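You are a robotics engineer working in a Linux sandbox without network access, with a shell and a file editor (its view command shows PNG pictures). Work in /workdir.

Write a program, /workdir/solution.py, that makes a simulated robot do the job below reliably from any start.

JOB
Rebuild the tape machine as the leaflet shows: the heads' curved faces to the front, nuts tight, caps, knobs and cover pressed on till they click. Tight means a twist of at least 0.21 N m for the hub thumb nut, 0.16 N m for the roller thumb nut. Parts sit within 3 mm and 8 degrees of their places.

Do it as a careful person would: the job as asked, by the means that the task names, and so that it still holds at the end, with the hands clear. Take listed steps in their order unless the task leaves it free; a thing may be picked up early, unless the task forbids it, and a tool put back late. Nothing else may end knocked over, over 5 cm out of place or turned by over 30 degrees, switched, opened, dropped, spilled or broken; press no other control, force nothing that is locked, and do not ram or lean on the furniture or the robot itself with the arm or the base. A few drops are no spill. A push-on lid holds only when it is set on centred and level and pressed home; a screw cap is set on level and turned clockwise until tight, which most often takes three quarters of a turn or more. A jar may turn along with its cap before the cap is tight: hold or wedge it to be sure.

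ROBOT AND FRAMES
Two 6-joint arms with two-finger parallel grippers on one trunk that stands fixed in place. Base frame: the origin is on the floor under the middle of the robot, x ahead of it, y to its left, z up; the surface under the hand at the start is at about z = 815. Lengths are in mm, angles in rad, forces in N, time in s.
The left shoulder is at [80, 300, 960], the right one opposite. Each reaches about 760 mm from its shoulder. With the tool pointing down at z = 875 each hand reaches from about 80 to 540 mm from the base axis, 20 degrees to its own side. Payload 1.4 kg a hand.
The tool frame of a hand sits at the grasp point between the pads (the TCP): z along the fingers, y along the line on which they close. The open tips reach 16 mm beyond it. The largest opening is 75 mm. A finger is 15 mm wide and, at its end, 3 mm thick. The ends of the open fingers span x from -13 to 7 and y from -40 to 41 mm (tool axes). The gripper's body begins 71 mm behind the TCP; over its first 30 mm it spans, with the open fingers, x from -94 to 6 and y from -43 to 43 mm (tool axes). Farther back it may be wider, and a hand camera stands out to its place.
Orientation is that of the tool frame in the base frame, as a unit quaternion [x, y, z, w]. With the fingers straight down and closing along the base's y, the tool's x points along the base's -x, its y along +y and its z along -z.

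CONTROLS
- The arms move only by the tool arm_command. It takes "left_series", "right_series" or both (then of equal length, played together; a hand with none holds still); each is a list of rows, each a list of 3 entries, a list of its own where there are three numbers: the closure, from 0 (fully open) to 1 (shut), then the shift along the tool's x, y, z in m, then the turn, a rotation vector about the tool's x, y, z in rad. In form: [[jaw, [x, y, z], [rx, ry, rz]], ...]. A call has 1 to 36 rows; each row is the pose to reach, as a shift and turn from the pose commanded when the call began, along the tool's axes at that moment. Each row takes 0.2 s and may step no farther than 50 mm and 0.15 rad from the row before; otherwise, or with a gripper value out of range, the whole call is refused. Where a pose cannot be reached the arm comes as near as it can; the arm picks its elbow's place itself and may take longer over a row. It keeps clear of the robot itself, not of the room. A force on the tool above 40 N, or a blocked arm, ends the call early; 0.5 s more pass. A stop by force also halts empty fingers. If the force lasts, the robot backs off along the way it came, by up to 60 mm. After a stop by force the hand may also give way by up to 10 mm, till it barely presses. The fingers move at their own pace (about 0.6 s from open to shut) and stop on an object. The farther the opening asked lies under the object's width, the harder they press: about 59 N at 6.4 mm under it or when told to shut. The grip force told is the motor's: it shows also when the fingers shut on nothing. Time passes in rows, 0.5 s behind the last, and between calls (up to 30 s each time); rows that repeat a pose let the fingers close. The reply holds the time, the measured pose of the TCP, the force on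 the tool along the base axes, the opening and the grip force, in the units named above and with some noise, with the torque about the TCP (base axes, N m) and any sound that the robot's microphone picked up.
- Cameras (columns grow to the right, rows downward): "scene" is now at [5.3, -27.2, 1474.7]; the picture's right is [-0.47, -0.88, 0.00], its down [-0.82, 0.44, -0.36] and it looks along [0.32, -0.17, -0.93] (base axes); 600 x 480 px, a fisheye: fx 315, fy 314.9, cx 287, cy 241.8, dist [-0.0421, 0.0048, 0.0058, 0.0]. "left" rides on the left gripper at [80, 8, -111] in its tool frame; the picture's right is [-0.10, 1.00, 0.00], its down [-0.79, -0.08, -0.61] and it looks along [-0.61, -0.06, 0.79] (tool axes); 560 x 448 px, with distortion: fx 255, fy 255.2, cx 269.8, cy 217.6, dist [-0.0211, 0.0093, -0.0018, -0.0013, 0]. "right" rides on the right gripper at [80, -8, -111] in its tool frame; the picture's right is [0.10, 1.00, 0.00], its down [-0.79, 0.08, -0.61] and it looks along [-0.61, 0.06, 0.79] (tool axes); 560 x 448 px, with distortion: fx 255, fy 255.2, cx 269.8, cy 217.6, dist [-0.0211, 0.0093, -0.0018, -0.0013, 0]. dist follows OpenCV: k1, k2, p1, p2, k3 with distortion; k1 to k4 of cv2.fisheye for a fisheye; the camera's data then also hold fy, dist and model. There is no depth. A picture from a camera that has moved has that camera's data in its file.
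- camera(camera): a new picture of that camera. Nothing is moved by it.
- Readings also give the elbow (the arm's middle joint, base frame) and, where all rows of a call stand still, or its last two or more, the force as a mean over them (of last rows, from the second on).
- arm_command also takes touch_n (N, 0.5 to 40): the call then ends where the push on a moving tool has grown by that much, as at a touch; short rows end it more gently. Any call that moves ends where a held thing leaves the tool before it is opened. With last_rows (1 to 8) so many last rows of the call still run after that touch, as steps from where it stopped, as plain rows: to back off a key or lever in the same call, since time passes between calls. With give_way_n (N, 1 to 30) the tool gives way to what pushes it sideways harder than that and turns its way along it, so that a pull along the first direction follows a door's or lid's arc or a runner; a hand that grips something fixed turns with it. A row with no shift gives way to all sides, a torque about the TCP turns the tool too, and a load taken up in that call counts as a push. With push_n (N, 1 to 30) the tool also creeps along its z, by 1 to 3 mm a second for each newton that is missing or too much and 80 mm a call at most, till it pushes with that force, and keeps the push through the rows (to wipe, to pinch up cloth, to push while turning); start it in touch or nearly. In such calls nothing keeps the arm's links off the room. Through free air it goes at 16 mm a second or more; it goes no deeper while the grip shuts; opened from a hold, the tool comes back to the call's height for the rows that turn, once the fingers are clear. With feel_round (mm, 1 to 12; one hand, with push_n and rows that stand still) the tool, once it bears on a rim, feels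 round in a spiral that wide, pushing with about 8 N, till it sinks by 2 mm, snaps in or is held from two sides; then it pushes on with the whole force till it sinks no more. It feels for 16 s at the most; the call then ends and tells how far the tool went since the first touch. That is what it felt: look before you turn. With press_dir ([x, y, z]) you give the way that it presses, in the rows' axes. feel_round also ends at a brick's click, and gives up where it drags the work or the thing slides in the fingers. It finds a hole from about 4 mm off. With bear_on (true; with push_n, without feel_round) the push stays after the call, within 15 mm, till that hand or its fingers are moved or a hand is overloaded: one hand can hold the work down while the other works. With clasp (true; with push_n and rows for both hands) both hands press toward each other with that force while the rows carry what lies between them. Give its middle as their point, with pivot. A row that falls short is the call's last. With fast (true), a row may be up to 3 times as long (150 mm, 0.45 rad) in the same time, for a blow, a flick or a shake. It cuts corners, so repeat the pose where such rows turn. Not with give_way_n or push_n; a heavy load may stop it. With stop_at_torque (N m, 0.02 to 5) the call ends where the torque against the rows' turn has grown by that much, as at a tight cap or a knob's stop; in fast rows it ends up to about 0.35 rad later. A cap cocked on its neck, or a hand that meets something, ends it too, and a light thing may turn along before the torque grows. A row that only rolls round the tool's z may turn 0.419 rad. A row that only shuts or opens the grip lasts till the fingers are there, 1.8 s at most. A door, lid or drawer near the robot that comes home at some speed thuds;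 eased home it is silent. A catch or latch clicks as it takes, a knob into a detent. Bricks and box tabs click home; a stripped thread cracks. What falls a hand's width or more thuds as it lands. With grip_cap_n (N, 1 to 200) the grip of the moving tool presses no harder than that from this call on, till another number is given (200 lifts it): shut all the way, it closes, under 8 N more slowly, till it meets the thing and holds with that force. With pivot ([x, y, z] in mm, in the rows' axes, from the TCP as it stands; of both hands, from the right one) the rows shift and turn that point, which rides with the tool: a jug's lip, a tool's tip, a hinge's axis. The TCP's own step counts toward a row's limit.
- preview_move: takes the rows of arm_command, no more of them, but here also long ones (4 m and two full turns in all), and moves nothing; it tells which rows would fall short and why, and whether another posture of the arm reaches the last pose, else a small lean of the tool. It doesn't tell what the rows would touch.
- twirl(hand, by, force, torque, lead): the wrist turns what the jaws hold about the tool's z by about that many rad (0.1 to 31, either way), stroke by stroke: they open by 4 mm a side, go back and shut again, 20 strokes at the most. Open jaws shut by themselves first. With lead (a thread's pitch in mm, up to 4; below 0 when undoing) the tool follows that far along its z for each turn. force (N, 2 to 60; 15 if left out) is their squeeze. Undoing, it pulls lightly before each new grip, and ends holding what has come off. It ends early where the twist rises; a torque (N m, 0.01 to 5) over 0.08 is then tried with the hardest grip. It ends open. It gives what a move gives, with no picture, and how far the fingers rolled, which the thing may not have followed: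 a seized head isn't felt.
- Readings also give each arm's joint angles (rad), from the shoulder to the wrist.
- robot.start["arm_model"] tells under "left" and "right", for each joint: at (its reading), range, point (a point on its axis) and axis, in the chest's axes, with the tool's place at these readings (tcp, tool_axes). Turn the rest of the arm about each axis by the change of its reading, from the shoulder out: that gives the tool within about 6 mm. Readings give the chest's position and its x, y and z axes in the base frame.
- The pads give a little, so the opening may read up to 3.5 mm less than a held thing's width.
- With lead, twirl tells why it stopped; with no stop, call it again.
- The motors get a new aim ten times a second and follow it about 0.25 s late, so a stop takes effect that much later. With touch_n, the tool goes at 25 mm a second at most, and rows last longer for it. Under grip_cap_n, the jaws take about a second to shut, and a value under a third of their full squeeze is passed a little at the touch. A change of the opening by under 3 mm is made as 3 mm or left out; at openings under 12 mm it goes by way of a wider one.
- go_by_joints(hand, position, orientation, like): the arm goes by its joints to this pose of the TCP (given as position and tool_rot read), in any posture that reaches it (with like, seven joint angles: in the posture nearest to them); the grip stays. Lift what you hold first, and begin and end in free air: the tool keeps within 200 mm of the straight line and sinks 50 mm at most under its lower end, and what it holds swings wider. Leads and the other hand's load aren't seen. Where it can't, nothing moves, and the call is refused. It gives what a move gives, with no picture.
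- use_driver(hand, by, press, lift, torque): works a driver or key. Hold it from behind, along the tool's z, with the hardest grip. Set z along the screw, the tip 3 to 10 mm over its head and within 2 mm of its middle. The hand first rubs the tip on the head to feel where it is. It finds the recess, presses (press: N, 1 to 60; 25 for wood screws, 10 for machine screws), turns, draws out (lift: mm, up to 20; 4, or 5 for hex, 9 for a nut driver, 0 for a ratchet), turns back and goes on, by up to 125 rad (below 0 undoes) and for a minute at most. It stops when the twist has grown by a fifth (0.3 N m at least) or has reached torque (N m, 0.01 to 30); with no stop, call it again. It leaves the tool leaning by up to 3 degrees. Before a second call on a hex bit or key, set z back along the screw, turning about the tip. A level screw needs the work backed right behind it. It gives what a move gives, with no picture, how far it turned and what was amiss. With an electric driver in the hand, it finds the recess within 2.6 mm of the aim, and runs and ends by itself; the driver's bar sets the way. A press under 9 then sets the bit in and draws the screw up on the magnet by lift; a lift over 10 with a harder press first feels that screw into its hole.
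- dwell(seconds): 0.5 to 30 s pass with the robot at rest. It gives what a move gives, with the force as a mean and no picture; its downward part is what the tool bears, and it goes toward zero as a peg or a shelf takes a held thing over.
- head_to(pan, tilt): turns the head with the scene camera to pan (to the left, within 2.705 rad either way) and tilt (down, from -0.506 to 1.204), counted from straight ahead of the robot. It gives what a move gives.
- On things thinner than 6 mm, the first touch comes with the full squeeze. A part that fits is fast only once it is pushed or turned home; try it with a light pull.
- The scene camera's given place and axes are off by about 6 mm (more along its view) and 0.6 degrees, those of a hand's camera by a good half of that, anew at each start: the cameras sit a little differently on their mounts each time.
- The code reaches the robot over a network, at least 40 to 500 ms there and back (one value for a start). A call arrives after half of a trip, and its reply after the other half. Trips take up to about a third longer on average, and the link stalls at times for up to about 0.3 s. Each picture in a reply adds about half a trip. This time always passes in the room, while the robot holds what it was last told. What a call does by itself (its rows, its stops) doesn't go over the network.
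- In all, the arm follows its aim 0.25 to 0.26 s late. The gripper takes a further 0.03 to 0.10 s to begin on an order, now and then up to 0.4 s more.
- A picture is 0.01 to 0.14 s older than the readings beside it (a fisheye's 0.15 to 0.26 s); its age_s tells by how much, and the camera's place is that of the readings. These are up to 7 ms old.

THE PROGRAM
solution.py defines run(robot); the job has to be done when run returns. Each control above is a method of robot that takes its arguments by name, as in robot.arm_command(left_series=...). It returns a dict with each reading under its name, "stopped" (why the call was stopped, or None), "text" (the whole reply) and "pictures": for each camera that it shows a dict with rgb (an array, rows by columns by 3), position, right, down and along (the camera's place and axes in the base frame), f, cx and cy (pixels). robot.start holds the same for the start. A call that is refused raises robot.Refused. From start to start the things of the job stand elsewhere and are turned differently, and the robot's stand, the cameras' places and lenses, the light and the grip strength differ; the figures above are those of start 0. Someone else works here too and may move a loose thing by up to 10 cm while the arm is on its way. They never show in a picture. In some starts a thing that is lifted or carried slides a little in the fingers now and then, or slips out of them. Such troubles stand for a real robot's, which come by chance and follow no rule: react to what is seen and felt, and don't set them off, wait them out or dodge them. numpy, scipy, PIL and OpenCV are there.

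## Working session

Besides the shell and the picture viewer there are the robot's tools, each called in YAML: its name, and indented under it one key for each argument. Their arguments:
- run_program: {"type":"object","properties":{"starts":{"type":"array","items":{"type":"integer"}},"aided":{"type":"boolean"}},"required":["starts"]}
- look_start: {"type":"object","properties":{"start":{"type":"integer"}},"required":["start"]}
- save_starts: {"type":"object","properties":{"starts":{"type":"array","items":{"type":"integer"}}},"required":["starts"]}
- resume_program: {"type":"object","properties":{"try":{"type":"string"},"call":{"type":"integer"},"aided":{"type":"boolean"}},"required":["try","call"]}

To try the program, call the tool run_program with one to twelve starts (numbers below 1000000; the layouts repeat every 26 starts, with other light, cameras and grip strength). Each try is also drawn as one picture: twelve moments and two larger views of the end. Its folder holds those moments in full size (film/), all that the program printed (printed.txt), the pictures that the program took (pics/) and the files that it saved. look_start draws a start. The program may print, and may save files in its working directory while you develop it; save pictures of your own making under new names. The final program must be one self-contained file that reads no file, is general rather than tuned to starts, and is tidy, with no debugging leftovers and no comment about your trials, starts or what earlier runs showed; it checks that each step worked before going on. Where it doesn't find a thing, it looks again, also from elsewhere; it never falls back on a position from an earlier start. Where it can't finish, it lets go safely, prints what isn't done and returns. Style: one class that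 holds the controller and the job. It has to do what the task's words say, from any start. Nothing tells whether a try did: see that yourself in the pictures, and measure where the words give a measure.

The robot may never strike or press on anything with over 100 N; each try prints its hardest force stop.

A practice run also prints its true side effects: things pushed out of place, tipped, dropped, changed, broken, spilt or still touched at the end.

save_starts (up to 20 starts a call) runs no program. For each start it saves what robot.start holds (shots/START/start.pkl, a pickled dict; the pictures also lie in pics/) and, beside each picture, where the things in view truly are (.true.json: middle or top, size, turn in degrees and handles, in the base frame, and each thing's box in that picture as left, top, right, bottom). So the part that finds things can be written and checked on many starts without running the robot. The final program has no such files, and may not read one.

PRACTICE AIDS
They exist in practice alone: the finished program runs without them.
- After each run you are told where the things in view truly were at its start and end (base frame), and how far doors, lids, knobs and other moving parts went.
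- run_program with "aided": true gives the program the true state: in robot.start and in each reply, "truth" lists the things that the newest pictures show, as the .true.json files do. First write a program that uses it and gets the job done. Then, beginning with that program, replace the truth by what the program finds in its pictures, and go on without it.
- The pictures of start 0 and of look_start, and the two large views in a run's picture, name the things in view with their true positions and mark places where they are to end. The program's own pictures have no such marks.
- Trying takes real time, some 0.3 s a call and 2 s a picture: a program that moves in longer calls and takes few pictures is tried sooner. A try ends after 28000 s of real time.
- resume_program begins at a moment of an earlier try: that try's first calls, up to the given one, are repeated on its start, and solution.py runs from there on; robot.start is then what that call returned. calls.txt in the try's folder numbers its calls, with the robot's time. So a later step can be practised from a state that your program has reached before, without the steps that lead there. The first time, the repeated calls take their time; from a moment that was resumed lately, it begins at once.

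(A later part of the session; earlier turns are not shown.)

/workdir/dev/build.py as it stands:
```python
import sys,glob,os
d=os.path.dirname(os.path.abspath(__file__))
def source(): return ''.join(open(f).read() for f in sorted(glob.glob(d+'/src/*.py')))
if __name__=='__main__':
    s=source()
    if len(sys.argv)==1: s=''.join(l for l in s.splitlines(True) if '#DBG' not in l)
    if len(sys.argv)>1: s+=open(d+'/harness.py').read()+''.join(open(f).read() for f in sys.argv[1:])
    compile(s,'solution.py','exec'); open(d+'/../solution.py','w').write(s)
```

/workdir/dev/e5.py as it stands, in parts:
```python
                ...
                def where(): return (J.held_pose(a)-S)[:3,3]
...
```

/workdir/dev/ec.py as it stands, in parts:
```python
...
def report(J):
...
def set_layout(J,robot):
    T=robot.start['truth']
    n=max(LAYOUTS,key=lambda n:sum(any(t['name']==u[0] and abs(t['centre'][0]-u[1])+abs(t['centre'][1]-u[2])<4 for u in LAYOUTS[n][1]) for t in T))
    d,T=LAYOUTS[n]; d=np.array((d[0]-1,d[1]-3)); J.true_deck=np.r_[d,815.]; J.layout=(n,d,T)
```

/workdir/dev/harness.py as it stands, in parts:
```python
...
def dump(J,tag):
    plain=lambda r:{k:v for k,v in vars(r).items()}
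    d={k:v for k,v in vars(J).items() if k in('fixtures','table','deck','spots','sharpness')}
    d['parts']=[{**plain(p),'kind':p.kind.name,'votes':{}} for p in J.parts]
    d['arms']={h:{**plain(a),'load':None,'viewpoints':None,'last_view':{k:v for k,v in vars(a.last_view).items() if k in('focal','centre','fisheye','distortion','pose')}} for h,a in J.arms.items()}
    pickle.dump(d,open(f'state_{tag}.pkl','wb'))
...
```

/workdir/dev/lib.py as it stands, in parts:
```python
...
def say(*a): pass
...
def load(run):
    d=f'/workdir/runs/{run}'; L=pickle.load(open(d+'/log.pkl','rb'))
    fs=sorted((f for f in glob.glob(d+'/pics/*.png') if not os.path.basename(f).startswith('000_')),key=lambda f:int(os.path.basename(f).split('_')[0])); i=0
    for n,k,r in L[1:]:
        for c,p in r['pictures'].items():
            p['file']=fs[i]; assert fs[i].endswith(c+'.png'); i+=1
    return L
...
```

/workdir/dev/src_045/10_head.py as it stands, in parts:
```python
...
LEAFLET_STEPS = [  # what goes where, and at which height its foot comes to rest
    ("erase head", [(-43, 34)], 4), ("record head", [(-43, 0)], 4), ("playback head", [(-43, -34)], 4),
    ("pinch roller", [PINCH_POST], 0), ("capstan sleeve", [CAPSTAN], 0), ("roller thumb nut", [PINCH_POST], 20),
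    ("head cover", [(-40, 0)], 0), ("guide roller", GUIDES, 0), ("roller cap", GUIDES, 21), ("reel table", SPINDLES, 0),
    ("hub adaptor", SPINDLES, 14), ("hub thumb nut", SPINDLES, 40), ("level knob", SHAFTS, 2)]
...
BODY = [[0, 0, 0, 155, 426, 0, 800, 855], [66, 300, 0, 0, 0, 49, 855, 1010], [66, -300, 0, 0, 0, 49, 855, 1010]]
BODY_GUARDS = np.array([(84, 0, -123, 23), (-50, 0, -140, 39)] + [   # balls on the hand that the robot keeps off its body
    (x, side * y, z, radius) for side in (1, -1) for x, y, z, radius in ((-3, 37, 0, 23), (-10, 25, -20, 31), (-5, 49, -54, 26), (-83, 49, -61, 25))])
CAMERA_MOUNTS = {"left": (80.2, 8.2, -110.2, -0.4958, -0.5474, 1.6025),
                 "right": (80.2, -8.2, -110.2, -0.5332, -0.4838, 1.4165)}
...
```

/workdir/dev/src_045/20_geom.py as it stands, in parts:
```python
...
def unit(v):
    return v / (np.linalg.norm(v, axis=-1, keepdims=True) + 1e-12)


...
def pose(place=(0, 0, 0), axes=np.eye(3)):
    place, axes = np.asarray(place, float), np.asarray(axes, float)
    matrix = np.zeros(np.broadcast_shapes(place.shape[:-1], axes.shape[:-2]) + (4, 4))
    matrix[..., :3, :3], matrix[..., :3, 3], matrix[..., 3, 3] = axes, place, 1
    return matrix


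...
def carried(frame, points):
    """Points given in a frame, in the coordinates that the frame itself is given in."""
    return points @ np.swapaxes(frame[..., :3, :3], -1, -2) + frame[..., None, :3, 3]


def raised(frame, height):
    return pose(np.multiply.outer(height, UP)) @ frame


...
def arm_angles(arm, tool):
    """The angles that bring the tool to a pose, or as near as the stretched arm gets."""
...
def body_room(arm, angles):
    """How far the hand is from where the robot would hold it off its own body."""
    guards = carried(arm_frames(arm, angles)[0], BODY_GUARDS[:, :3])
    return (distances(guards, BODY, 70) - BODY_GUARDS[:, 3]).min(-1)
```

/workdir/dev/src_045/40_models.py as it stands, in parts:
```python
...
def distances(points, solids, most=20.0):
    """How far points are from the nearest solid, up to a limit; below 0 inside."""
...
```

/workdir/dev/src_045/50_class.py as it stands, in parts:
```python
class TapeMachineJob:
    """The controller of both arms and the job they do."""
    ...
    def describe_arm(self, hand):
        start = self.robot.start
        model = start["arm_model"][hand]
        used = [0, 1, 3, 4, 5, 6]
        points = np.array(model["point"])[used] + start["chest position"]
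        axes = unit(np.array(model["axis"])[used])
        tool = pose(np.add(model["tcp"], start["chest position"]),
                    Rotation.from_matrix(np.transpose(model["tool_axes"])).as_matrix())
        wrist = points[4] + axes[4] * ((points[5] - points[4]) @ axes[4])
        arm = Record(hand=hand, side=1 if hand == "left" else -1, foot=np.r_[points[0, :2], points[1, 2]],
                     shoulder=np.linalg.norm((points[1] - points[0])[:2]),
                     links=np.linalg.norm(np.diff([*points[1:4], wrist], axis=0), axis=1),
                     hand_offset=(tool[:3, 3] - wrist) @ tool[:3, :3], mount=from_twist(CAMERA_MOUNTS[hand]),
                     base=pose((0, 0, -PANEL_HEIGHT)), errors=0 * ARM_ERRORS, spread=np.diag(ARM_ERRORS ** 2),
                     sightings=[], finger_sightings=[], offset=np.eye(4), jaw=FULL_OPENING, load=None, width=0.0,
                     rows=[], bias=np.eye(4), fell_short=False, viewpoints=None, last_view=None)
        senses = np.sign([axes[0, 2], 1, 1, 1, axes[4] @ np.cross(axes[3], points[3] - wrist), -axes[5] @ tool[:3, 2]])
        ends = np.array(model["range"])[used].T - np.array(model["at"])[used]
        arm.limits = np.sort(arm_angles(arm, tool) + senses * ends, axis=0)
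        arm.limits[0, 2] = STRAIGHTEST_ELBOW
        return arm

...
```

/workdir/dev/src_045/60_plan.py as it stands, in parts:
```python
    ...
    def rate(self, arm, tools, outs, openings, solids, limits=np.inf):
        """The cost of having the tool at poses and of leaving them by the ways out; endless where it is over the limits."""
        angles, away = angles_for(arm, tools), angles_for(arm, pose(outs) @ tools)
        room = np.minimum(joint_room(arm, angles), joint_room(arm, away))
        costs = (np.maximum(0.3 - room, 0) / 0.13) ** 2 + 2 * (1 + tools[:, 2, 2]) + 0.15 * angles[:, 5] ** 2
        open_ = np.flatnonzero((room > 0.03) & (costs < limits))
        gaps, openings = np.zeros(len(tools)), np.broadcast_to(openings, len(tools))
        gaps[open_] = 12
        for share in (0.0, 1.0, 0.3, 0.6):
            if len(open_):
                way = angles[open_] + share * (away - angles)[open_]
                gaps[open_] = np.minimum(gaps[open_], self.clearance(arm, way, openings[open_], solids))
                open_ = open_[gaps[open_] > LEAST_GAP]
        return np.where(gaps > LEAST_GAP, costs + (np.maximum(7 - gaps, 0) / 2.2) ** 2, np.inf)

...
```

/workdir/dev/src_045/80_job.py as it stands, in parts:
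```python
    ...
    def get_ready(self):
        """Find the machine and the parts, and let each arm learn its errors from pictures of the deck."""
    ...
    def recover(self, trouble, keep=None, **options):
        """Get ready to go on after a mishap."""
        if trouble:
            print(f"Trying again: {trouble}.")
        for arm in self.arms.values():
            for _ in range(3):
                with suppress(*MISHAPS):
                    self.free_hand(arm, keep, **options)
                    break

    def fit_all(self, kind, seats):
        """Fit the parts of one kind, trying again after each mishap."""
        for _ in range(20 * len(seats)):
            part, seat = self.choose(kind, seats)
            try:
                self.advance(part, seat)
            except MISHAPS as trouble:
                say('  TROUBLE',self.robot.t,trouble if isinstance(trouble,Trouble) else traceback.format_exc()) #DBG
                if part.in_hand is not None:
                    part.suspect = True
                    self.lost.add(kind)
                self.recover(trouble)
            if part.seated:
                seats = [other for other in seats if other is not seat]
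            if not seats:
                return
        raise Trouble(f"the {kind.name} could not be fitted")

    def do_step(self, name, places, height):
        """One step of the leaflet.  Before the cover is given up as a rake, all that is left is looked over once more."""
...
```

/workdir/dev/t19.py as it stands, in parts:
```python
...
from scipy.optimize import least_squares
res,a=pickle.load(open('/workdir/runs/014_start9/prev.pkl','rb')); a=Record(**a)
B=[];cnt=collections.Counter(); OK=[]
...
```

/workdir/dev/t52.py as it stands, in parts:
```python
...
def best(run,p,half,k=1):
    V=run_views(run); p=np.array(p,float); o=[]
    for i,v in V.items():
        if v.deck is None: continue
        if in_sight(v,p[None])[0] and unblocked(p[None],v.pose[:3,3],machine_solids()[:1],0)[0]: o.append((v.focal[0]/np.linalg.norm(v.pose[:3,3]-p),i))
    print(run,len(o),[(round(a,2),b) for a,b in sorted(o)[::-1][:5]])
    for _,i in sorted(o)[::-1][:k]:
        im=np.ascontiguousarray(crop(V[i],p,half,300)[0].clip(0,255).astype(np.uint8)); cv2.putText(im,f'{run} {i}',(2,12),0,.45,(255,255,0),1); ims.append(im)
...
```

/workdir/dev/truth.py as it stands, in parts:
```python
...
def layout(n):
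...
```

run_program:
  starts: [334]
  aided: true

```text
start 334: the program ran to its end; ended at 531 s after 1006 calls; force stops 0; side effects: none; picture: runs/047_start334/film.png
truly, at the start (base frame, mm): reel table middle [546.0, 498.0, 747.0], turned -174.0 degrees; hub adaptor middle [643.0, 337.0, 753.0], turned -148.0 degrees; guide roller middle [272.0, 483.0, 750.0], turned 43.0 degrees; reel table middle [646.0, -220.0, 747.0], turned -82.0 degrees; hub adaptor middle [509.0, -206.0, 753.0], turned -82.0 degrees; guide roller middle [376.0, -382.0, 750.0], turned -112.0 degrees; erase head middle [370.0, 384.0, 751.0], turned 72.0 degrees; record head middle [286.0, 310.0, 751.0], turned -67.0 degrees; playback head middle [337.0, 315.0, 751.0], turned -99.0 degrees; capstan sleeve middle [246.0, 244.0, 752.0], turned 95.0 degrees; pinch roller middle [608.0, -74.0, 750.0], turned 30.0 degrees; hub thumb nut middle [564.0, 303.0, 748.0], turned -99.0 degrees; roller cap middle [430.0, 504.0, 747.0], turned -125.0 degrees; level knob middle [336.0, 450.0, 750.0], turned -123.0 degrees; hub thumb nut middle [450.0, -183.0, 748.0], turned -89.0 degrees; roller cap middle [304.0, -248.0, 747.0], turned -119.0 degrees
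truly, at the end (base frame, mm): reel table middle [546.0, 498.0, 747.0], turned -174.0 degrees; hub adaptor middle [643.0, 337.0, 753.0], turned -148.0 degrees; guide roller middle [272.0, 483.0, 750.0], turned 43.0 degrees; reel table middle [646.0, -220.0, 747.0], turned -82.0 degrees; hub adaptor middle [509.0, -206.0, 753.0], turned -82.0 degrees; guide roller middle [376.0, -382.0, 750.0], turned -112.0 degrees; erase head middle [370.0, 384.0, 751.0], turned 72.0 degrees; record head middle [286.0, 310.0, 751.0], turned -67.0 degrees; playback head middle [337.0, 315.0, 751.0], turned -99.0 degrees; capstan sleeve middle [246.0, 244.0, 752.0], turned 95.0 degrees; pinch roller middle [608.0, -74.0, 750.0], turned 30.0 degrees; hub thumb nut middle [564.0, 303.0, 748.0], turned -99.0 degrees; roller cap middle [430.0, 504.0, 747.0], turned -125.0 degrees; level knob middle [336.0, 450.0, 750.0], turned -123.0 degrees; hub thumb nut middle [450.0, -183.0, 748.0], turned -89.0 degrees; roller cap middle [304.0, -248.0, 747.0], turned -119.0 degrees
```

```bash
cd /workdir/dev; export OMP_NUM_THREADS=1; cp final_045.py ../solution.py; cat > t120.py <<'E'
from lib import *
import re
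res=pickle.load(open('../runs/047_start334/prev.pkl','rb'))
print(res[0][3][:700]); print(res[100][3][:700])
E
python3 t120.py
```

```text
right hand would fall short: row 31, 32, 33, 34, 35, 36 (row 31: the arm would meet the robot's body; short by 4.0 mm and 0.0 rad; no clear posture reaches the last pose from here; it does with the tool turned by [-0.157, 0.192, -0.087] rad about the base axes)
every row is in reach
```

```bash
cd /workdir/dev; export OMP_NUM_THREADS=1; cat > t120.py <<'E'
from lib import *
import re
res=pickle.load(open('../runs/047_start334/prev.pkl','rb'))
class R: pass
r=R(); r.start=pickle.load(open('../runs/047_start334/log.pkl','rb'))[0][2]; J=TapeMachineJob(r)
D=[]
for hand,jaw,P,t in res:
    arm=J.arms[hand]; m=re.search(r'\(row (\d+): (.*?); short by ([\d.]+)',t)
    q=arm_angles(arm,P); room=body_room(arm,q)
    if m and (int(m[1])<=4 or 'body' not in m[2]): D.append((hand,jaw,None,m[2],m[1])); continue
    i=int(m[1])-1 if m else 35
    D.append((hand,jaw,P[i],bool(m),room[i],float(m[3]) if m else 0,q[i]))
import collections
print(collections.Counter((d[3],d[4]) for d in D if d[2] is None).most_common(8))
D=[d for d in D if d[2] is not None]; pickle.dump(D,open('guards.pkl','wb'))
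hit=[d for d in D if d[3]]; free=[d for d in D if not d[3]]
print(len(hit),len(free),'hit room pct',np.percentile([d[4] for d in hit],[0,5,25,50,75,90,95,100]),'free',np.percentile([d[4] for d in free],[0,5,25,50]))
print('first',[(round(d[4],1),d[5]) for d in D[:12]])
for d in sorted(hit,key=lambda d:-d[4])[:25]:
    g=distances(carried(d[2],BODY_GUARDS[:,:3]),BODY,100)-BODY_GUARDS[:,3]
    print(d[0][0],d[1],d[2][:3,3].round(),'room',d[4].round(1),'short',d[5],'g',g.argmin(),carried(d[2],BODY_GUARDS[g.argmin()][None,:3])[0].round(),'q',d[6].round(1))
E
python3 t120.py
```

```text
[(('joint 4 at its end (1 is at the shoulder)', '2'), 75), (('joint 4 at its end (1 is at the shoulder)', '3'), 49), (('joint 4 at its end (1 is at the shoulder)', '1'), 10), (('joint 6 at its end (1 is at the shoulder)', '3'), 9)]
442 415 hit room pct [-13.36  -8.77  -5.76  -4.23  -1.14   4.79   8.87  18.47] free [-4.32 -0.39  6.22 12.04]
first [(np.float64(8.8), 4.0), (np.float64(5.7), 4.0), (np.float64(5.2), 6.0), (np.float64(14.6), 0), (np.float64(-6.8), 6.0), (np.float64(14.6), 0), (np.float64(16.8), 0), (np.float64(-0.2), 4.0), (np.float64(6.6), 6.0), (np.float64(10.4), 4.0), (np.float64(6.3), 0), (np.float64(4.5), 4.0)]
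l 0.2 [220. 165. 833.] room 18.5 short 4.0 g 0 [ 99. 216. 903.] q [-0.5 -0.4  2.6 -2.7 -0.2  0.4]
r 0.2 [ 217. -154.  854.] room 17.9 short 4.0 g 0 [  89. -213.  903.] q [ 0.9 -0.5  2.6 -2.6 -0.3 -0.4]
l 0.8 [193. 480. 839.] room 15.9 short 3.0 g 0 [ 95. 383. 897.] q [ 1.  -0.4  2.5 -2.7 -0.1 -0.2]
r 0.2 [ 212. -312.  895.] room 15.2 short 3.0 g 8 [ 155. -314.  941.] q [ 0.7 -0.5  2.4 -1.9 -1.  -1.4]
r 0.8 [218. 189. 850.] room 14.0 short 3.0 g 0 [ 75. 193. 892.] q [ 1.4  0.8  1.  -2.  -0.7 -1.4]
r 0.2 [237. 218. 833.] room 13.5 short 4.0 g 0 [100. 210. 891.] q [ 1.3  1.   0.8 -2.1 -0.5 -1.3]
l 0.2 [213. 233. 789.] room 13.4 short 5.0 g 0 [106. 220. 891.] q [-0.4 -0.1  2.5 -2.6  0.1  0.5]
l 0.5 [221. 156. 830.] room 13.3 short 6.0 g 9 [126. 154. 893.] q [-0.9 -0.   2.3 -2.2 -0.  -1.7]
r 0.2 [215. -60. 832.] room 11.6 short 5.0 g 3 [198. -80. 852.] q [ 1.1  0.2  2.  -2.2  0.   1.7]
r 0.5 [ 217. -463.  836.] room 11.4 short 6.0 g 7 [ 192. -447.  852.] q [-1.2  0.   2.3 -2.3  0.3 -1.5]
r 0.8 [ 230. -452.  804.] room 11.0 short 4.0 g 8 [ 192. -419.  857.] q [-1.   0.1  2.3 -2.4  0.1 -1.5]
r 0.2 [233. 254. 804.] room 10.6 short 4.0 g 5 [159. 259. 890.] q [ 1.2  1.   0.8 -2.4  0.3  0.8]
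r 0.5 [ 251. -259.  821.] room 10.5 short 4.0 g 0 [ 188. -129.  859.] q [ 0.6  0.1  2.2 -2.1 -0.7 -1.7]
r 0.48 [ 266. -343.  758.] room 10.4 short 4.0 g 0 [ 188. -261.  854.] q [-0.2  0.2  2.5 -2.8 -0.1 -0.6]
r 0.48 [ 272. -339.  776.] room 10.3 short 4.0 g 0 [ 188. -252.  862.] q [-0.3 -0.   2.6 -3.  -0.1 -0.7]
r 0.48 [ 265. -324.  764.] room 10.2 short 3.0 g 0 [ 188. -238.  858.] q [-0.1  0.1  2.5 -2.8 -0.2 -0.7]
r 0.48 [ 263. -351.  769.] room 10.0 short 4.0 g 0 [ 188. -260.  860.] q [-0.3  0.1  2.5 -2.9 -0.1 -0.7]
r 0.8 [ 202. -188.  783.] room 9.7 short 6.0 g 0 [  97. -201.  888.] q [ 0.6  0.   2.5 -2.6 -0.1 -0.5]
r 0.48 [ 260. -359.  772.] room 9.7 short 4.0 g 0 [ 187. -263.  860.] q [-0.3  0.   2.5 -2.9 -0.2 -0.7]
r 0.48 [ 264. -339.  760.] room 9.5 short 5.0 g 0 [ 187. -257.  858.] q [-0.2  0.1  2.5 -2.9 -0.1 -0.6]
r 0.2 [ 218. -449.  842.] room 9.4 short 4.0 g 7 [ 193. -436.  862.] q [-1.2  0.1  2.2 -2.1  0.3 -1.5]
r 0.2 [228. 252. 815.] room 8.9 short 3.0 g 5 [152. 210. 889.] q [ 1.2  1.   0.9 -2.4  0.5  1.3]
r 0.48 [ 276. -350.  767.] room 8.9 short 3.0 g 0 [ 186. -276.  860.] q [-0.3  0.1  2.4 -2.9 -0.1 -0.5]
r 0.48 [ 261. -342.  769.] room 8.8 short 4.0 g 0 [ 187. -250.  859.] q [-0.2  0.1  2.5 -2.8 -0.2 -0.7]
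r 0.8 [ 171. -501.  812.] room 8.6 short 5.0 g 0 [  83. -406.  887.] q [-1.2 -0.1  2.4 -2.7  0.3  0.2]
```

```bash
cd /workdir/dev; export OMP_NUM_THREADS=1; cat > t121.py <<'E'
from lib import *
import re
from scipy.optimize import least_squares
D=pickle.load(open('guards.pkl','rb'))
H=[raised(d[2],d[5]) for d in D if d[3]]; F=[d[2] for d in D if not d[3]]; JH=[d[1] for d in D if d[3]]
for run in ('014_start9',):
    res,_=pickle.load(open(f'../runs/{run}/prev.pkl','rb'))
    for jaw,P,t in res:
        m=re.search(r'\(row (\d+): (.*?); short by ([\d.]+)',t)
        if not m: F.append(P[-1]); continue
        i=int(m[1])-1
        if i<4 or 'body' not in m[2]: continue
        H.append(pose(unit((P[i-1]-P[i])[:3,3])*float(m[3]))@P[i]); JH.append(jaw)
H,F=np.array(H),np.array(F); print(len(H),len(F))
def build_(x):
    b=[[0,0,0,x[0],x[1],0,800,x[2]],[x[3],300,0,0,0,x[4],855,1010],[x[3],-300,0,0,0,x[4],855,1010]]
    mid=x[5:5+3*NM].reshape(-1,3); side=x[5+3*NM:].reshape(-1,4)
    return b,np.vstack([np.insert(mid,1,0,1),side,side*(1,-1,1,1)])
def room(x,T):
    b,g=build_(x); return (distances(carried(T,g[:,:3]),b,120)-g[:,3]).min(-1)
def rep(x): print('hit',np.percentile(room(x,H),[0,1,5,25,50,75,95,99,100]).round(1),'free',np.percentile(room(x,F),[0,1,5,25]).round(1))
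NM=2; x0=np.array([155,426,855,66,49, 84,-123,23,-50,-140,39, -3,37,0,23,-10,25,-20,31,-5,49,-54,26,-83,49,-61,25],float); rep(x0)
rng=np.random.default_rng(0); best=None
for trial in range(8):
    NM=2; extra=[[70,20,-105,20],[60,30,-125,22],[85,15,-110,20],[-80,40,-90,25]][trial%4]+rng.normal(0,4,4)
    xs=np.r_[x0,extra]
    def f(x):
        h=room(x,H); return np.r_[np.where(h>0,1.5,1)*h,np.minimum(room(x,F),0),0.05*(x-xs),(x[[0,2]]-(155,855))*3]
    s=least_squares(f,xs,loss='soft_l1',f_scale=2,max_nfev=60,diff_step=None); print(trial,round(s.cost),end=' '); rep(s.x)
    if best is None or s.cost<best.cost: best=s
print(best.x.round()); pickle.dump(best.x,open('guardfit.pkl','wb'))
E
time python3 t121.py
```

```text
955 602
hit [-23.  -11.1  -5.3  -1.8  -0.2   1.8   9.9  15.5  33.9] free [-4.9 -2.7 -0.1  7.7]
0 3500 hit [-26.3 -14.   -6.6  -1.6  -0.5   0.8   4.   10.3  34. ] free [-14.3  -6.4  -1.8   5.7]
1 3500 hit [-26.2 -14.   -6.6  -1.6  -0.5   0.8   4.   10.4  34. ] free [-14.3  -6.4  -1.8   5.8]
2 3499 hit [-26.3 -14.   -6.6  -1.6  -0.5   0.8   4.   10.4  34. ] free [-14.3  -6.4  -1.8   5.7]
3 4092 hit [-30.1 -14.1  -6.3  -2.   -0.6   1.    6.   11.5  34.5] free [-8.9 -5.4 -1.2  6.8]
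4 3501 hit [-26.2 -13.9  -6.4  -1.6  -0.4   0.7   4.2  10.4  34. ] free [-13.8  -6.5  -1.8   5.8]
5 3500 hit [-26.2 -13.9  -6.6  -1.6  -0.5   0.8   4.   10.5  34. ] free [-14.3  -6.4  -1.8   5.8]
6 3500 hit [-26.7 -13.9  -6.4  -1.6  -0.4   0.7   4.2  10.2  34. ] free [-14.   -6.5  -1.7   5.8]
7 4060 hit [-31.8 -13.9  -6.3  -1.9  -0.6   1.    5.9  10.5  34.6] free [-9.5 -5.3 -1.3  6.8]
[ 158.  425.  856.   63.   54.   79. -122.   23.  -47. -138.   35.    0.   38.    8.   14.  -16.   30.  -31.   35.   -6.   46.  -56.   26.  -78.   46.  -64.   27.   98.   19. -124.    7.]
real	0m11.417s
user	0m10.814s
sys	0m0.454s
```

```bash
cd /workdir/dev; export OMP_NUM_THREADS=1; cat > t122.py <<'E'
exec(open('t121.py').read().split('rng=np')[0])
for extra in ([98,19,-124,9],[98,19,-124,11],[95,17,-124,13],[92,15,-123,16]):
    x=np.r_[x0,extra]; print(extra,end=' '); rep(x)
def f(e):
    x=np.r_[x0,e[:4]]; x[5:8]=e[4:]; h=room(x,H); return np.r_[np.where(h>0,1.5,1)*h,2*np.minimum(room(x,F),0)]
s=least_squares(f,[95,17,-124,13,84,-123,23],loss='soft_l1',f_scale=2); print(s.x.round(1)); x=np.r_[x0,s.x[:4]]; x[5:8]=s.x[4:]; rep(x)
T=pose([261.2,-341.9,775.7],Rotation.from_quat([0.44,0.884,-0.054,0.151]).as_matrix()); print(room(x,T[None]))
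E
python3 t122.py
```

```text
955 602
hit [-23.  -11.1  -5.3  -1.8  -0.2   1.8   9.9  15.5  33.9] free [-4.9 -2.7 -0.1  7.7]
[98, 19, -124, 9] hit [-27.1 -12.4  -6.   -2.   -0.6   1.2   6.4  12.   33.9] free [-13.4  -5.9  -1.3   5.8]
[98, 19, -124, 11] hit [-29.1 -14.2  -7.2  -2.2  -0.8   0.9   5.9  11.8  33.9] free [-15.4  -7.9  -2.9   5.1]
[95, 17, -124, 13] hit [-29.8 -13.3  -7.1  -2.2  -0.7   1.    5.8  11.8  33.9] free [-13.9  -8.5  -2.4   5.1]
[92, 15, -123, 16] hit [-30.9 -13.3  -7.1  -2.3  -0.7   1.    5.8  11.8  33.9] free [-13.2  -8.6  -2.3   5.1]
[  99.6   19.2 -123.6    7.8   80.2 -122.7   24.3]
hit [-25.6 -12.4  -6.1  -1.7  -0.5   1.2   6.1  12.7  33.9] free [-13.4  -5.9  -1.3   5.9]
[1.68]
```

```bash
cd /workdir/dev; for f in f.sh g.sh h.sh o.sh; do echo "## $f"; cut -c1-220 $f; done; wc -l fake.py simplan.py; grep -n "^def \|^class \|^if __name__\|argv" fake.py | cut -c1-160; ls -t fk | head -5; grep -n "RELAY_COST =\|HANDY_COST =\|LEAST_GAP =" src/10_head.py; ls -lt t*.py | head -22 | awk '{print $9}' | while read f; do echo "$f: $(head -c 110 $f | tr '\n' ' ')"; done
```

```text
## f.sh
#!/bin/bash
grep -v -E "${2:-settle|measure| down| grip}" $1 | sed -E 's/np.float64//g; s/array//g; s/([0-9]\.[0-9]{2})[0-9]+/\1/g; s/[()]//g; s/\[ /[/g; s/ \]/]/g' | tr -s ' ' | cut -c1-${3:-150}
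## g.sh
#!/bin/bash
# g.sh RUN CASEPATTERN [lines] [width]
awk -v a="$2" '/#### CASE/{on=index($0,a)>0} on' ../runs/$1/out.txt | grep -vE "settle|  down|search|measure" | sed -E 's/np.float64//g; s/([0-9]\.[0-9]{2})[0-9]+/\1/g; s/[()]//g; s/\[ /[/g; s/ \]/]/g' | tr -s ' ' | cut 
## h.sh
grep -vE "settle|measure|search|REAL|down|grip |held|touch|swung${3:-}" ../runs/$1/out.txt | sed "s/np.float64//g;s/array//g;s/capstan //;s/: the arm would meet the robot's body;/ BODY/;s/[()]//g;s/  */ /g" | cut -c1-125
## o.sh
#!/bin/bash
# o.sh RUN [grep -v pattern]
grep -v "${2:-settle}" /workdir/runs/$1/out.txt | tr -s ' ' | sed 's/np.float64//g; s/array//g; s/\[ /[/g; s/ \]/]/g' | cut -c1-${3:-230}
  216 fake.py
   32 simplan.py
  248 total
7:def paint(n):
9:def cast(o,d,shape,size):
16:def part_prims(k,F):
32:class Fake:
197:def _rec(m):
201:if __name__=='__main__':
202:    A=sys.argv[1:]; ev=A[A.index('-e')+1] if '-e' in A else ''
9.txt
6.png
a.log
6.txt
19.png
135:LEAST_GAP = 1.5
140:RELAY_COST = 6.0
141:HANDY_COST = 8.0
t122.py: exec(open('t121.py').read().split('rng=np')[0]) for extra in ([98,19,-124,9],[98,19,-124,11],[95,17,-124,13],[
t121.py: from lib import * import re from scipy.optimize import least_squares D=pickle.load(open('guards.pkl','rb')) H=
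t120.py: from lib import * import re res=pickle.load(open('../runs/047_start334/prev.pkl','rb')) class R: pass r=R(); r
t119.py: import pickle,glob,re,numpy as np from build import source exec(''.join(l for l in source().splitlines(True) i
t118.py: from lib import * V=run_views('043_start313') for calls,c in (((96,99,102),(181,93)),((552,554,557),(-135,353)
t117.py: from lib import * J=state('043_start313'); J.clicked=False; L=load('043_start313'); a=J.arms['right'] print(PO
t116.py: from lib import * J=state('043_start313'); J.clicked=False; L=load('043_start313'); a=J.arms['right'] for i in
t115.py: from lib import * import re,collections R=collections.defaultdict(list); ims=[] def contrast(view,kind,frame):
t114.py: import glob,re,collections C=collections.Counter(); bad=[] for f in sorted(glob.glob('../runs/0[2-9]*/out.txt'
t113.py: from lib import * import glob seen={} for f in sorted(glob.glob('../runs/0[2-9]*/state_ready.pkl'))[::-1]:    
t112.py: """presses in logs: pitch, force reached, clicked, stopped, by kind and way (held / fingertips)""" import glob
t111.py: from lib import * import pickle,glob,re,sys for f in sorted(glob.glob('../runs/0[2-9]*/log.pkl')):     try: L=
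t110.py: """where drops happen (deck frame), all aided runs""" import glob,pickle,re,numpy as np,os rows=[];runs=0 for 
t109.py: """montage of the last hand picture of some runs: t109.py RUN starts...""" import sys,glob from PIL import Ima
t108.py: """greedy rake sequences offline: t108.py layout:run ... (run gives the arms' calibration)""" from world impor
t107.py: from lib import * ims=[] for s,P,cs in ((213,(139,-85,-65),(262,266,270,283)),(217,(152,-82,-65),(443,447,452,
t106.py: from lib import * ims=[] for s in (106,80):     V=run_views(f'035_start{s}'); n=0     for c,v in sorted(V.item
t105.py: from lib import * import sys for s in sys.argv[1:]:     J=state(f'035_start{s}')     p=[p for p in J.parts if 
t104.py: from world import * J=world(2) print([(p.kind.name[:9],p.pose[:2,3].round().tolist()) for p in J.parts if p.po
t94.py: from lib import * import time,sys for s in sys.argv[1:]:     J=state(f'032_start{s}')     from t102 import she
t103.py: from lib import * from t102 import shelf_of for s in (2,54,106):   J=state(f'032_start{s}'); J.fixtures[J.fixt
t102.py: from lib import * import ast for node in ast.parse(open('aid.py').read()).body:     if isinstance(node,ast.Ass
```

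```bash
cd /workdir/dev; cat src/55_see.py | grep -v '#DBG'
```

```text
    # ------------------------------------------------------------------------------------------- what is on the table

    @staticmethod
    def sought(part):
        """Whether a part is told by its colours.  Those on the machine, and those known to have fallen, go by their edges."""
        return part.in_hand is None and part.seat is None and part.pose[2, 3] < TABLE + 30 and (part.suspect or part.kind is part.kind.upright)

    def blockers(self, view):
        """All that may hide a loose part in a picture."""
        solids = [solid for solid in self.fixtures if solid[7] > TABLE] + [
            solid for part in self.parts if part.in_hand is None and not self.sought(part) for solid in part_solids(part.kind, part.pose)]
        for arm in self.arms.values():
            joints = carried(arm.base, arm_frames(arm, arm.angles)[1])
            hand = carried(self.tool(arm), np.array([(-20, 0, -25), (-45, 0, -90), (60, 0, -115)], float))
            for x, y, z in np.vstack([*np.linspace(joints[:-1], joints[1:], 4), hand]):
                if np.linalg.norm((x, y, z) - view.pose[:3, 3]) > 220 or arm is not view.arm:
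                    solids.append(block(x, y, 60, 60, z - 55, z + 55))
        return solids

    def observe(self, view):
        """Bring the list of things on the table up to date with a picture.  Returns those that it shows."""
        if not read_colours(view, self.table, self.blockers(view)):
            return []
        eye, reach, shown = view.pose[:3, 3], view.focal[0] * (4.0 if view.fisheye else 2.2), []
        ranges = np.linalg.norm(self.spots - eye, axis=1)
        clear = (sample(view.depth, project(view, self.spots + 10 * UP)) > ranges - 10) & (ranges < reach)
        self.sharpness = np.maximum(self.sharpness, clear * view.focal[0] / ranges)
        self.surveyed |= self.sharpness > 0.25
        loose = [part for part in self.parts if self.sought(part)]
        fallen = [shape for kind in KINDS.values() if kind in self.lost and self.wanted(kind) for shape in FALLEN[kind]]
        for matches in find_parts(view, self.spots[ranges < reach], [*KINDS.values(), *fallen]):
            best = max(matches, key=lambda match: match.score)
            gaps = [apart(part, best) for part in loose]
            part = loose[np.argmin(gaps)] if min(gaps, default=1) < 1 else new_part(best.kind, best.pose, bool(self.lost))
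            matches = matches if part.suspect else matches[:len(KINDS)]
            for match in matches:
                match.share = match.score > 0.3 * best.score and self.fit_standing(view, part, match.pose, (3, 3, 1, 0.15), match.kind).share
                match.worth = max(match.score / best.score, 0) + 1.5 * match.share
            matches.sort(key=lambda match: match.worth)
            known = part in self.parts and part.kind.upright is matches[-1].kind.upright
            place = best.pose[None, :3, 3] + 2 * UP
            if matches[-1].share < (0.3 if known else 0.5) or part in shown or not self.on_table(place, 20) or distances(place, TABS) < 3:
                continue
            shown.append(part)
            if part not in self.parts:
                self.parts.append(part)
            distance = np.linalg.norm(best.pose[:3, 3] - eye)
            sharpness = best.shown / best.whole * view.focal[0] / distance
            by_kind = {match.kind.upright: match for match in matches}
            for kind, match in by_kind.items():
                part.votes[kind] = part.votes.get(kind, 0) + sharpness ** 3 * match.worth
            match = by_kind[max(by_kind, key=lambda kind: part.votes[kind] * (1 if self.wanted(kind) else 0.75))]
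            sharpness *= (best.shown / best.whole) ** 2 * (1 if view.located or distance < 260 else 0.3)
            if sharpness > 0.6 * part.sharpness or match.kind.upright is not part.kind.upright:
                part.kind, part.pose, part.sharpness = match.kind, match.pose, max(sharpness, part.sharpness)
        for part in loose:
            distance = np.linalg.norm(part.pose[:3, 3] - eye)
            if part not in shown and view.focal[0] / distance > min(0.7, part.sharpness):
                spots = project(view, carried(part.pose, FACES[part.kind][:, :3]))
                visible = sample(view.open.astype(np.float32), spots) > 0.9
                if (visible.mean() > 0.5 and sample(view.explained, spots)[visible].mean() > 0.8
                        and self.fit_standing(view, part, part.pose, (3, 3, 1, 0.15)).share < 0.65):
                    self.forget(part, lost=False)
        return shown

    def wanted(self, kind):
        """How many parts of a kind have still to be fitted."""
        return COUNTS[kind.name] - sum(part.kind is kind.upright and part.seated for part in self.parts)

    def forget(self, part, *frames, lost=True):
        """Give up a part's place; all round it, and round other poses, wants looking at again.  What is lost may have fallen."""
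        if lost:
            self.lost.add(part.kind.upright)
        self.parts = [other for other in self.parts if other is not part]
        for frame in frames or [part.pose]:
            self.sharpness[np.linalg.norm((self.spots - frame[:3, 3])[:, :2], axis=1) < 150] = 0

    def mistrust(self, part):
        """Forget a part that is in the way or beyond reach, where more of its kind are known than there can be."""
        if len(self.loose_parts(part.kind.upright)) > self.wanted(part.kind) and not part.handled:
            self.forget(part, lost=False)

    def survey_with_head(self):
        for arm in self.arms.values():
            self.park(arm)
        views = [self.look_with_head(np.arctan2(*self.deck[1::-1, 3]) / 2 + pan, 0.95) for pan in (-0.45, 0.45, 0)]
        for view in views:
            self.locate(view, np.diag([8] * 3 + [0.015] * 3) ** 2)
        if self.spots is None:
            readable = [view for view in views if read_colours(view, self.table, self.blockers(view))]
            self.table, solids = find_furnishings(readable, self.shelf)
            self.fixtures += solids
            spots = plan_grid((-400, -800), (500, 800), 4, TABLE).reshape(-1, 3)
            spots = spots[self.on_table(spots, 6) & (self.reaches(spots).min(0) < 800)]
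            self.spots = spots[distances(spots + 10 * UP, self.fixtures, 8) > 4]
            self.sharpness, self.surveyed = np.zeros(len(self.spots)), np.zeros(len(self.spots), bool)
            self.bare_panel = panel_tones(views[-1])
        for view in views:
            self.observe(view)
        return views[-1]

    def search_panel(self, view, kind):
        """Look closely for a lost part where the panel has changed since the start and no known part stands."""
        change = panel_tones(view) - self.bare_panel
        change = cv2.GaussianBlur(np.linalg.norm(change - np.median(change, (0, 1)), axis=-1), (0, 0), 2.5)
        known = outlines(view, [carried(part.pose, part_hull(part.kind)) for part in self.parts if part.in_hand is None], 3)
        change[sample(known, project(view, PANEL_GRID)) > 0] = 0
        while change.max() > 0.25 and len(self.loose_parts(kind)) < self.wanted(kind):
            near = np.linalg.norm(PANEL_GRID - PANEL_GRID.reshape(-1, 3)[np.argmax(change)], axis=-1) < 2 * kind.radius + 10
            self.confirm(new_part(kind, pose(np.average(PANEL_GRID[near], 0, change[near] ** 2) * (1, 1, 0)), True))
            change[near] = 0

    def search_tops(self, kind):
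        """Look closely whether a lost part has come to rest on top of one that is fitted."""
        for base in [part for part in self.parts if part.seated]:
            top, half = raised(base.pose, base.kind.height), np.array(base.kind.box or [base.kind.radius] * 2)
            covered = distances(top[None, :3, 3] + 3 * UP, self.solids(without=base, fixed=False))[0] < 0
            if covered or half.min() < 11 or len(self.loose_parts(kind)) >= self.wanted(kind):
                continue
            part = new_part(kind, top, True)
            view, places = self.look_at(part), carried(top, plan_grid(3 - half, half, 9, 0.0).reshape(-1, 3))
            fit = max((self.fit_standing(view, part, pose(place, axes), (4, 4, 1, 0.15), shape)
                       for shape, axes in attitudes(kind) for place in places), key=lambda fit: fit.merit)
            if fit.share > 0.6:
                self.confirm(new_part(kind, pose((*fit.pose[:2, 3], top[2, 3])), True))

    def confirm(self, part):
        """Take a part that may have fallen to a place into the list, if close pictures show it there."""
        self.parts.append(part)
        share = self.examine(part)
        if share < 0.55:
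            self.parts.remove(part)

    def in_doubt(self, part):
        return part.suspect and part.kind.upright in self.lost and part.seat is None

    def examine(self, part):
        """Tell from close pictures how a part lies that may have fallen.  Returns the share of its edges that shows."""
        kind, guesses, rounds = part.kind.upright, attitudes(part.kind.upright), []
        for _ in range(3):
            view = self.look_at(part)
            if self.sought(part):
                self.observe(view)
            if part not in self.parts or part.kind.upright is not kind:
                return 0.0
            spreads, places = (4, 4, np.clip(view.doubt[2], 0.4, 3.0), 0.15), part.pose[:3, 3] + 6 * NEIGHBOURS
            rounds.append([max((self.fit_standing(view, part, pose(place, axes), spreads, shape) for place in places),
                               key=lambda fit: fit.merit) for shape, axes in guesses])
            best = np.argmax(np.sum([[fit.merit for fit in fits] for fits in rounds], 0) * [1 + 0.1 * (shape is kind) for shape, _ in guesses])
            fit = max((fits[best] for fits in rounds), key=lambda fit: fit.merit)
            part.kind, part.pose = guesses[best][0], pose((*fit.pose[:2, 3], part.pose[2, 3]), fit.pose[:3, :3])
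        part.suspect, part.sharpness = False, max(part.sharpness, 0.6)
        return np.mean(sorted(fits[best].share for fits in rounds)[1:])

    def on_table(self, points, margin):
        """Whether points lie a margin in from the table's edges; an edge that the shelf hides needs none."""
        x, y, yaw, deep, wide = self.table[:5]
        inside = ((deep, wide) - np.abs((points - (x, y, 0)) @ about(2, yaw))[..., :2]).min(-1)
        return inside > margin * (distances(points * (1, 1, 0), [self.shelf], 30) > 20)

    def viewpoints(self, arm):
        """Joint angles at which a hand stands in free air with its camera looking down."""
        if arm.viewpoints is None:
            swing, bend, rise, pitch, yaw, roll = np.random.default_rng(0).uniform(
                (-1.1, 0, 0.1, -0.5, -0.5, -1.95), (1.1, 1, 0.9, 1.1, 0.5, 1.95), (9000, 6)).T
            elbow = 0.45 + 1.7 * bend ** 2
            angles = vectors(swing, np.pi / 2 - rise - elbow / 2, elbow, rise - elbow / 2 - np.pi / 2 - pitch, yaw, roll)
            tools = true_tool(arm, angles)
            angles = angles[(joint_room(arm, angles) > 0.08) & (arm.side * carried(self.deck, tools[:, :3, 3])[:, 1] > -120)
                            & (tools[:, 2, 3] > 65) & (tools[:, 2, 3] < 330) & ((tools @ arm.mount)[:, 2, 2] < -0.35)]
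            arm.viewpoints = angles[self.clearance(arm, angles, FULL_OPENING, self.fixtures, most=40) > 22][:2500]
        return arm.viewpoints

    def look_for(self, points, wanted=0.0, arms=None):
        """Take the picture that adds most to the sharpness, in pixels per mm, with which points have been seen."""
        options = []
        for arm in arms or self.arms.values():
            angles, view, load = self.viewpoints(arm), arm.last_view, self.load_points(arm)
            opening = arm.opening if arm.load else FULL_OPENING
            cameras = self.camera_pose(arm, angles, arm.errors)
            eyes, lens = cameras[:, None, :3, 3], Record(**{**vars(view), "pose": np.eye(4)})
            lens.hidden = outlines(lens, [carried(inverse(arm.mount), body) for body in gripper_bodies(opening) + [load] * bool(arm.load)], 15)
            lens.hidden[:20] = lens.hidden[:, :20] = lens.hidden[:, -20:] = 1
            seen = in_sight(lens, carried(inverse(cameras), points)) & unblocked(points, eyes, self.walls(), 4)
            sharpness = np.minimum(view.focal[0] / np.linalg.norm(points - eyes, axis=-1), 1.2) * unit(eyes - points)[..., 2] ** 0.3
            gains = (seen * np.maximum(sharpness - wanted, 0)).sum(1)
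            gains *= 1 + 0.3 * in_sight(lens, carried(inverse(cameras), DECK_CORNERS)).mean(1) + 0.1 * (arm is self.working)
            best = np.argsort(-gains)[:300]
            best = best[np.argmax(self.clearance(arm, angles[best], opening, self.solids(), load, 20) > 15)]
            options.append((gains[best], arm, best))
        _, arm, index = max(options, key=lambda option: option[0])
        angles, arm.viewpoints = arm.viewpoints[index], np.delete(arm.viewpoints, index, 0)
        self.use(arm)
        self.travel(arm, true_tool(arm, angles), 0 if arm.load else FULL_OPENING)
        return self.look(arm)

    def survey_with_hands(self):
        """Look once at what has been seen worst."""
        urgent = np.flatnonzero(self.sharpness < 0.2)
        chosen = np.r_[urgent[::1 + len(urgent) // 250], np.arange(0, len(self.spots), 1 + len(self.spots) // 150)]
        self.observe(self.look_for(self.spots[chosen] + 12 * UP, self.sharpness[chosen]))

    def look_at(self, part, arm=None):
        return self.look_for(carried(part.pose, part_hull(part.kind)[::5] * (1, 1, 0.5) + part.kind.height / 2 * UP), arms=arm and [arm])

    def loose_parts(self, *kinds):
        """The parts of some kinds that are still to be fitted: first those that are or were in hand, then the best seen."""
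        return sorted((part for part in self.parts if part.kind.upright in kinds and not (part.seated or part.passed_over)),
                      key=lambda part: (part.in_hand is None, not part.handled, -part.sharpness))

    def take_stock(self, *kinds):
        """Look about till enough parts of these kinds are known.  Things of which there are too many are looked at first.

        A thing that was passed over counts again when a long search has turned up nothing better.
        """
        inspected = []
        for attempt in range(40):
            for part in self.parts:
                part.passed_over &= attempt < 26
            missing = [kind.name for kind in kinds if len(self.loose_parts(kind)) < self.wanted(kind)]
            if not missing:
                return
            doubtful = [part for part in self.loose_parts(*KINDS.values()) if part not in inspected and part.seat is None
                        and len(self.loose_parts(part.kind.upright)) > self.wanted(part.kind)]
            if attempt % 13 == (0 if len(kinds) == 1 else 12):
                if attempt:
                    self.sharpness *= 0.3
                    self.lost.update(KINDS[name] for name in missing)
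                view = self.survey_with_head()
                for kind in kinds:
                    if kind in self.lost:
                        self.search_panel(view, kind)
                    if kind in self.lost and attempt:
                        self.search_tops(kind)
            elif doubtful:
                inspected.append(min(doubtful, key=lambda part: part.sharpness))
                self.observe(self.look_at(inspected[-1]))
            else:
                self.survey_with_hands()
        if not all(self.loose_parts(kind) for kind in kinds):
            raise Trouble(f"no {missing[0]} was found")
```

```bash
cd /workdir/dev; export OMP_NUM_THREADS=1; python3 - <<'E'
import re
def sub(f,a,b):
    s=open(f).read(); assert s.count(a)==1,(f,a,s.count(a)); open(f,'w').write(s.replace(a,b))
sub('src/10_head.py','''BODY_GUARDS = np.array([(84, 0, -123, 23), (-50, 0, -140, 39)] + [   # balls on the hand that the robot keeps off its body
    (x, side * y, z, radius) for side in (1, -1) for x, y, z, radius in ((-3, 37, 0, 23), (-10, 25, -20, 31), (-5, 49, -54, 26), (-83, 49, -61, 25))])
''','''BODY_GUARDS = np.array([(81, 0, -123, 24), (-50, 0, -140, 39)] + [   # balls on the hand that the robot keeps off its body
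    (x, side * y, z, radius) for side in (1, -1)
    for x, y, z, radius in ((-3, 37, 0, 23), (-10, 25, -20, 31), (-5, 49, -54, 26), (-83, 49, -61, 25), (99, 19, -124, 8))])
''')
sub('src/50_class.py','rows=[], bias=np.eye(4), fell_short=False, viewpoints=None, last_view=None)','rows=[], bias=np.eye(4), fell_short=False, viewpoints=None, last_view=None, setbacks=[])')
sub('src/60_plan.py','''        """The cost of having the tool at poses and of leaving them by the ways out; endless where it is over the limits."""
''','''        """The cost of having the tool at poses and of leaving them by the ways out; endless where it is over the limits.

        A posture in which something has just gone wrong costs more, so that another one is tried.
        """
''')
sub('src/60_plan.py','''        open_ = np.flatnonzero((room > 0.03) & (costs < limits))
''','''        costs += sum(2 * np.exp(-4 * ((angles - setback) ** 2).sum(1)) for setback in arm.setbacks)
        open_ = np.flatnonzero((room > 0.03) & (costs < limits))
''')
sub('src/80_job.py','''            print(f"Trying again: {trouble}.")
''','''            print(f"Trying again: {trouble}.")
            self.working.setbacks.append(self.working.angles)
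''')
sub('src/80_job.py','''                seats = [other for other in seats if other is not seat]
''','''                seats = [other for other in seats if other is not seat]
                for arm in self.arms.values():
                    arm.setbacks.clear()
''')
E
cat > e14.py <<'E'
def experiment(robot):
    global BODY_GUARDS
    BODY_GUARDS=BODY_GUARDS[BODY_GUARDS[:,3]>9]; BODY_GUARDS[0]=(84,0,-123,23)
    J=TapeMachineJob(robot); set_layout(J,robot); J.get_ready(); say('READY',robot.t,J.layout[0],report(J)); dump(J,'ready')
    real=J.solids
    def solids(without=None,fixed=True):
        if without is not None and without.kind.name=='level knob' and without.pose[1,3]<-300 and False: return J.fixtures*fixed
        return real(without,fixed)
    J.solids=solids
    J.do_step(*LEAFLET_STEPS[-1])
E
python3 build.py aid.py ec.py e14.py; grep -n "def state" -A14 lib.py | cut -c1-220
```

```text
57:def state(run,tag='ready'):
58-    d=pickle.load(open(f'/workdir/runs/{run}/state_{tag}.pkl','rb')); J=TapeMachineJob.__new__(TapeMachineJob); vars(J).update(d)
59-    J.parts=[Record(**{'suspect':False,'handled':False,**p,'votes':{},'kind':KINDS[p['kind']]}) for p in J.parts]; J.shelf=[s for s in J.fixtures if s[4]==420][0]; J.lost=set(); J.surveyed=J.sharpness>0.25
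60-    J.arms={h:Record(**{**a,'last_view':Record(**a['last_view'],image=np.zeros((448,560,3)),hidden=np.zeros((448,560),np.uint8))}) for h,a in J.arms.items()}; J.working=J.arms['left']; return J
61-def job_at(run,v,tag='ready'):
62-    J=state(run,tag); J.parts=[]
63-    for n,F,s in v.parts:
64-        p=new_part(KINDS[n],F); p.seated=s; p.sharpness=0.4; J.parts.append(p)
65-    J.blockers=lambda view:[s for s in J.fixtures if s[7]>TABLE]+[s for p in J.parts if not J.sought(p) for s in part_solids(p.kind,p.pose)]
66-    for p in J.parts:
67-        if p.seated: p.seat=p.pose
68-    return J
69-def label(k): return k.name+('' if k is k.upright else str(k.attitude[2,:3].round().astype(int)).replace(' ',''))
```

run_program:
  starts: [334]
  aided: true

```text
start 334: the program ran to its end; ended at 762 s after 243 calls; force stops 1, the hardest at 40 N; side effects: none; picture: runs/048_start334/film.png
truly, at the start (base frame, mm): reel table middle [546.0, 498.0, 747.0], turned -174.0 degrees; hub adaptor middle [643.0, 337.0, 753.0], turned -148.0 degrees; guide roller middle [272.0, 483.0, 750.0], turned 43.0 degrees; reel table middle [646.0, -220.0, 747.0], turned -82.0 degrees; hub adaptor middle [509.0, -206.0, 753.0], turned -82.0 degrees; guide roller middle [376.0, -382.0, 750.0], turned -112.0 degrees; erase head middle [370.0, 384.0, 751.0], turned 72.0 degrees; record head middle [286.0, 310.0, 751.0], turned -67.0 degrees; playback head middle [337.0, 315.0, 751.0], turned -99.0 degrees; capstan sleeve middle [246.0, 244.0, 752.0], turned 95.0 degrees; pinch roller middle [608.0, -74.0, 750.0], turned 30.0 degrees; hub thumb nut middle [564.0, 303.0, 748.0], turned -99.0 degrees; roller cap middle [430.0, 504.0, 747.0], turned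 -125.0 degrees; level knob middle [336.0, 450.0, 750.0], turned -123.0 degrees; hub thumb nut middle [450.0, -183.0, 748.0], turned -89.0 degrees; roller cap middle [304.0, -248.0, 747.0], turned -119.0 degrees
truly, at the end (base frame, mm): hub adaptor middle [643.0, 337.0, 753.0], turned -148.0 degrees; guide roller middle [272.0, 483.0, 750.0], turned 43.0 degrees; reel table middle [646.0, -220.0, 747.0], turned -82.0 degrees; hub adaptor middle [509.0, -206.0, 753.0], turned -82.0 degrees; guide roller middle [376.0, -382.0, 750.0], turned -112.0 degrees; erase head middle [370.0, 384.0, 751.0], turned 72.0 degrees; record head middle [286.0, 310.0, 751.0], turned -67.0 degrees; playback head middle [337.0, 315.0, 751.0], turned -99.0 degrees; capstan sleeve middle [246.0, 244.0, 752.0], turned 95.0 degrees; pinch roller middle [608.0, -74.0, 750.0], turned 30.0 degrees; hub thumb nut middle [468.0, 410.0, 748.0], turned 171.0 degrees; level knob middle [327.0, 197.0, 827.0], turned -167.0 degrees; hub thumb nut middle [450.0, -183.0, 748.0], turned -89.0 degrees; roller cap middle [304.0, -248.0, 747.0], turned -119.0 degrees; level knob middle [327.0, 142.0, 827.0], turned -51.0 degrees; head cover middle [306.0, 410.0, 757.0], turned 105.0 degrees
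Trying again: no hand could take hold of the level knob.
Trying again: no hand could take hold of the level knob.
Trying again: no hand could take hold of the level knob.
Trying again: the fingers did not come down round the level knob.
Trying again: stopped in row 7 (right hand): the force on the tool passed its limit at 40 N (the readings are from after the stop); the commanded pose is now the measured one.
```

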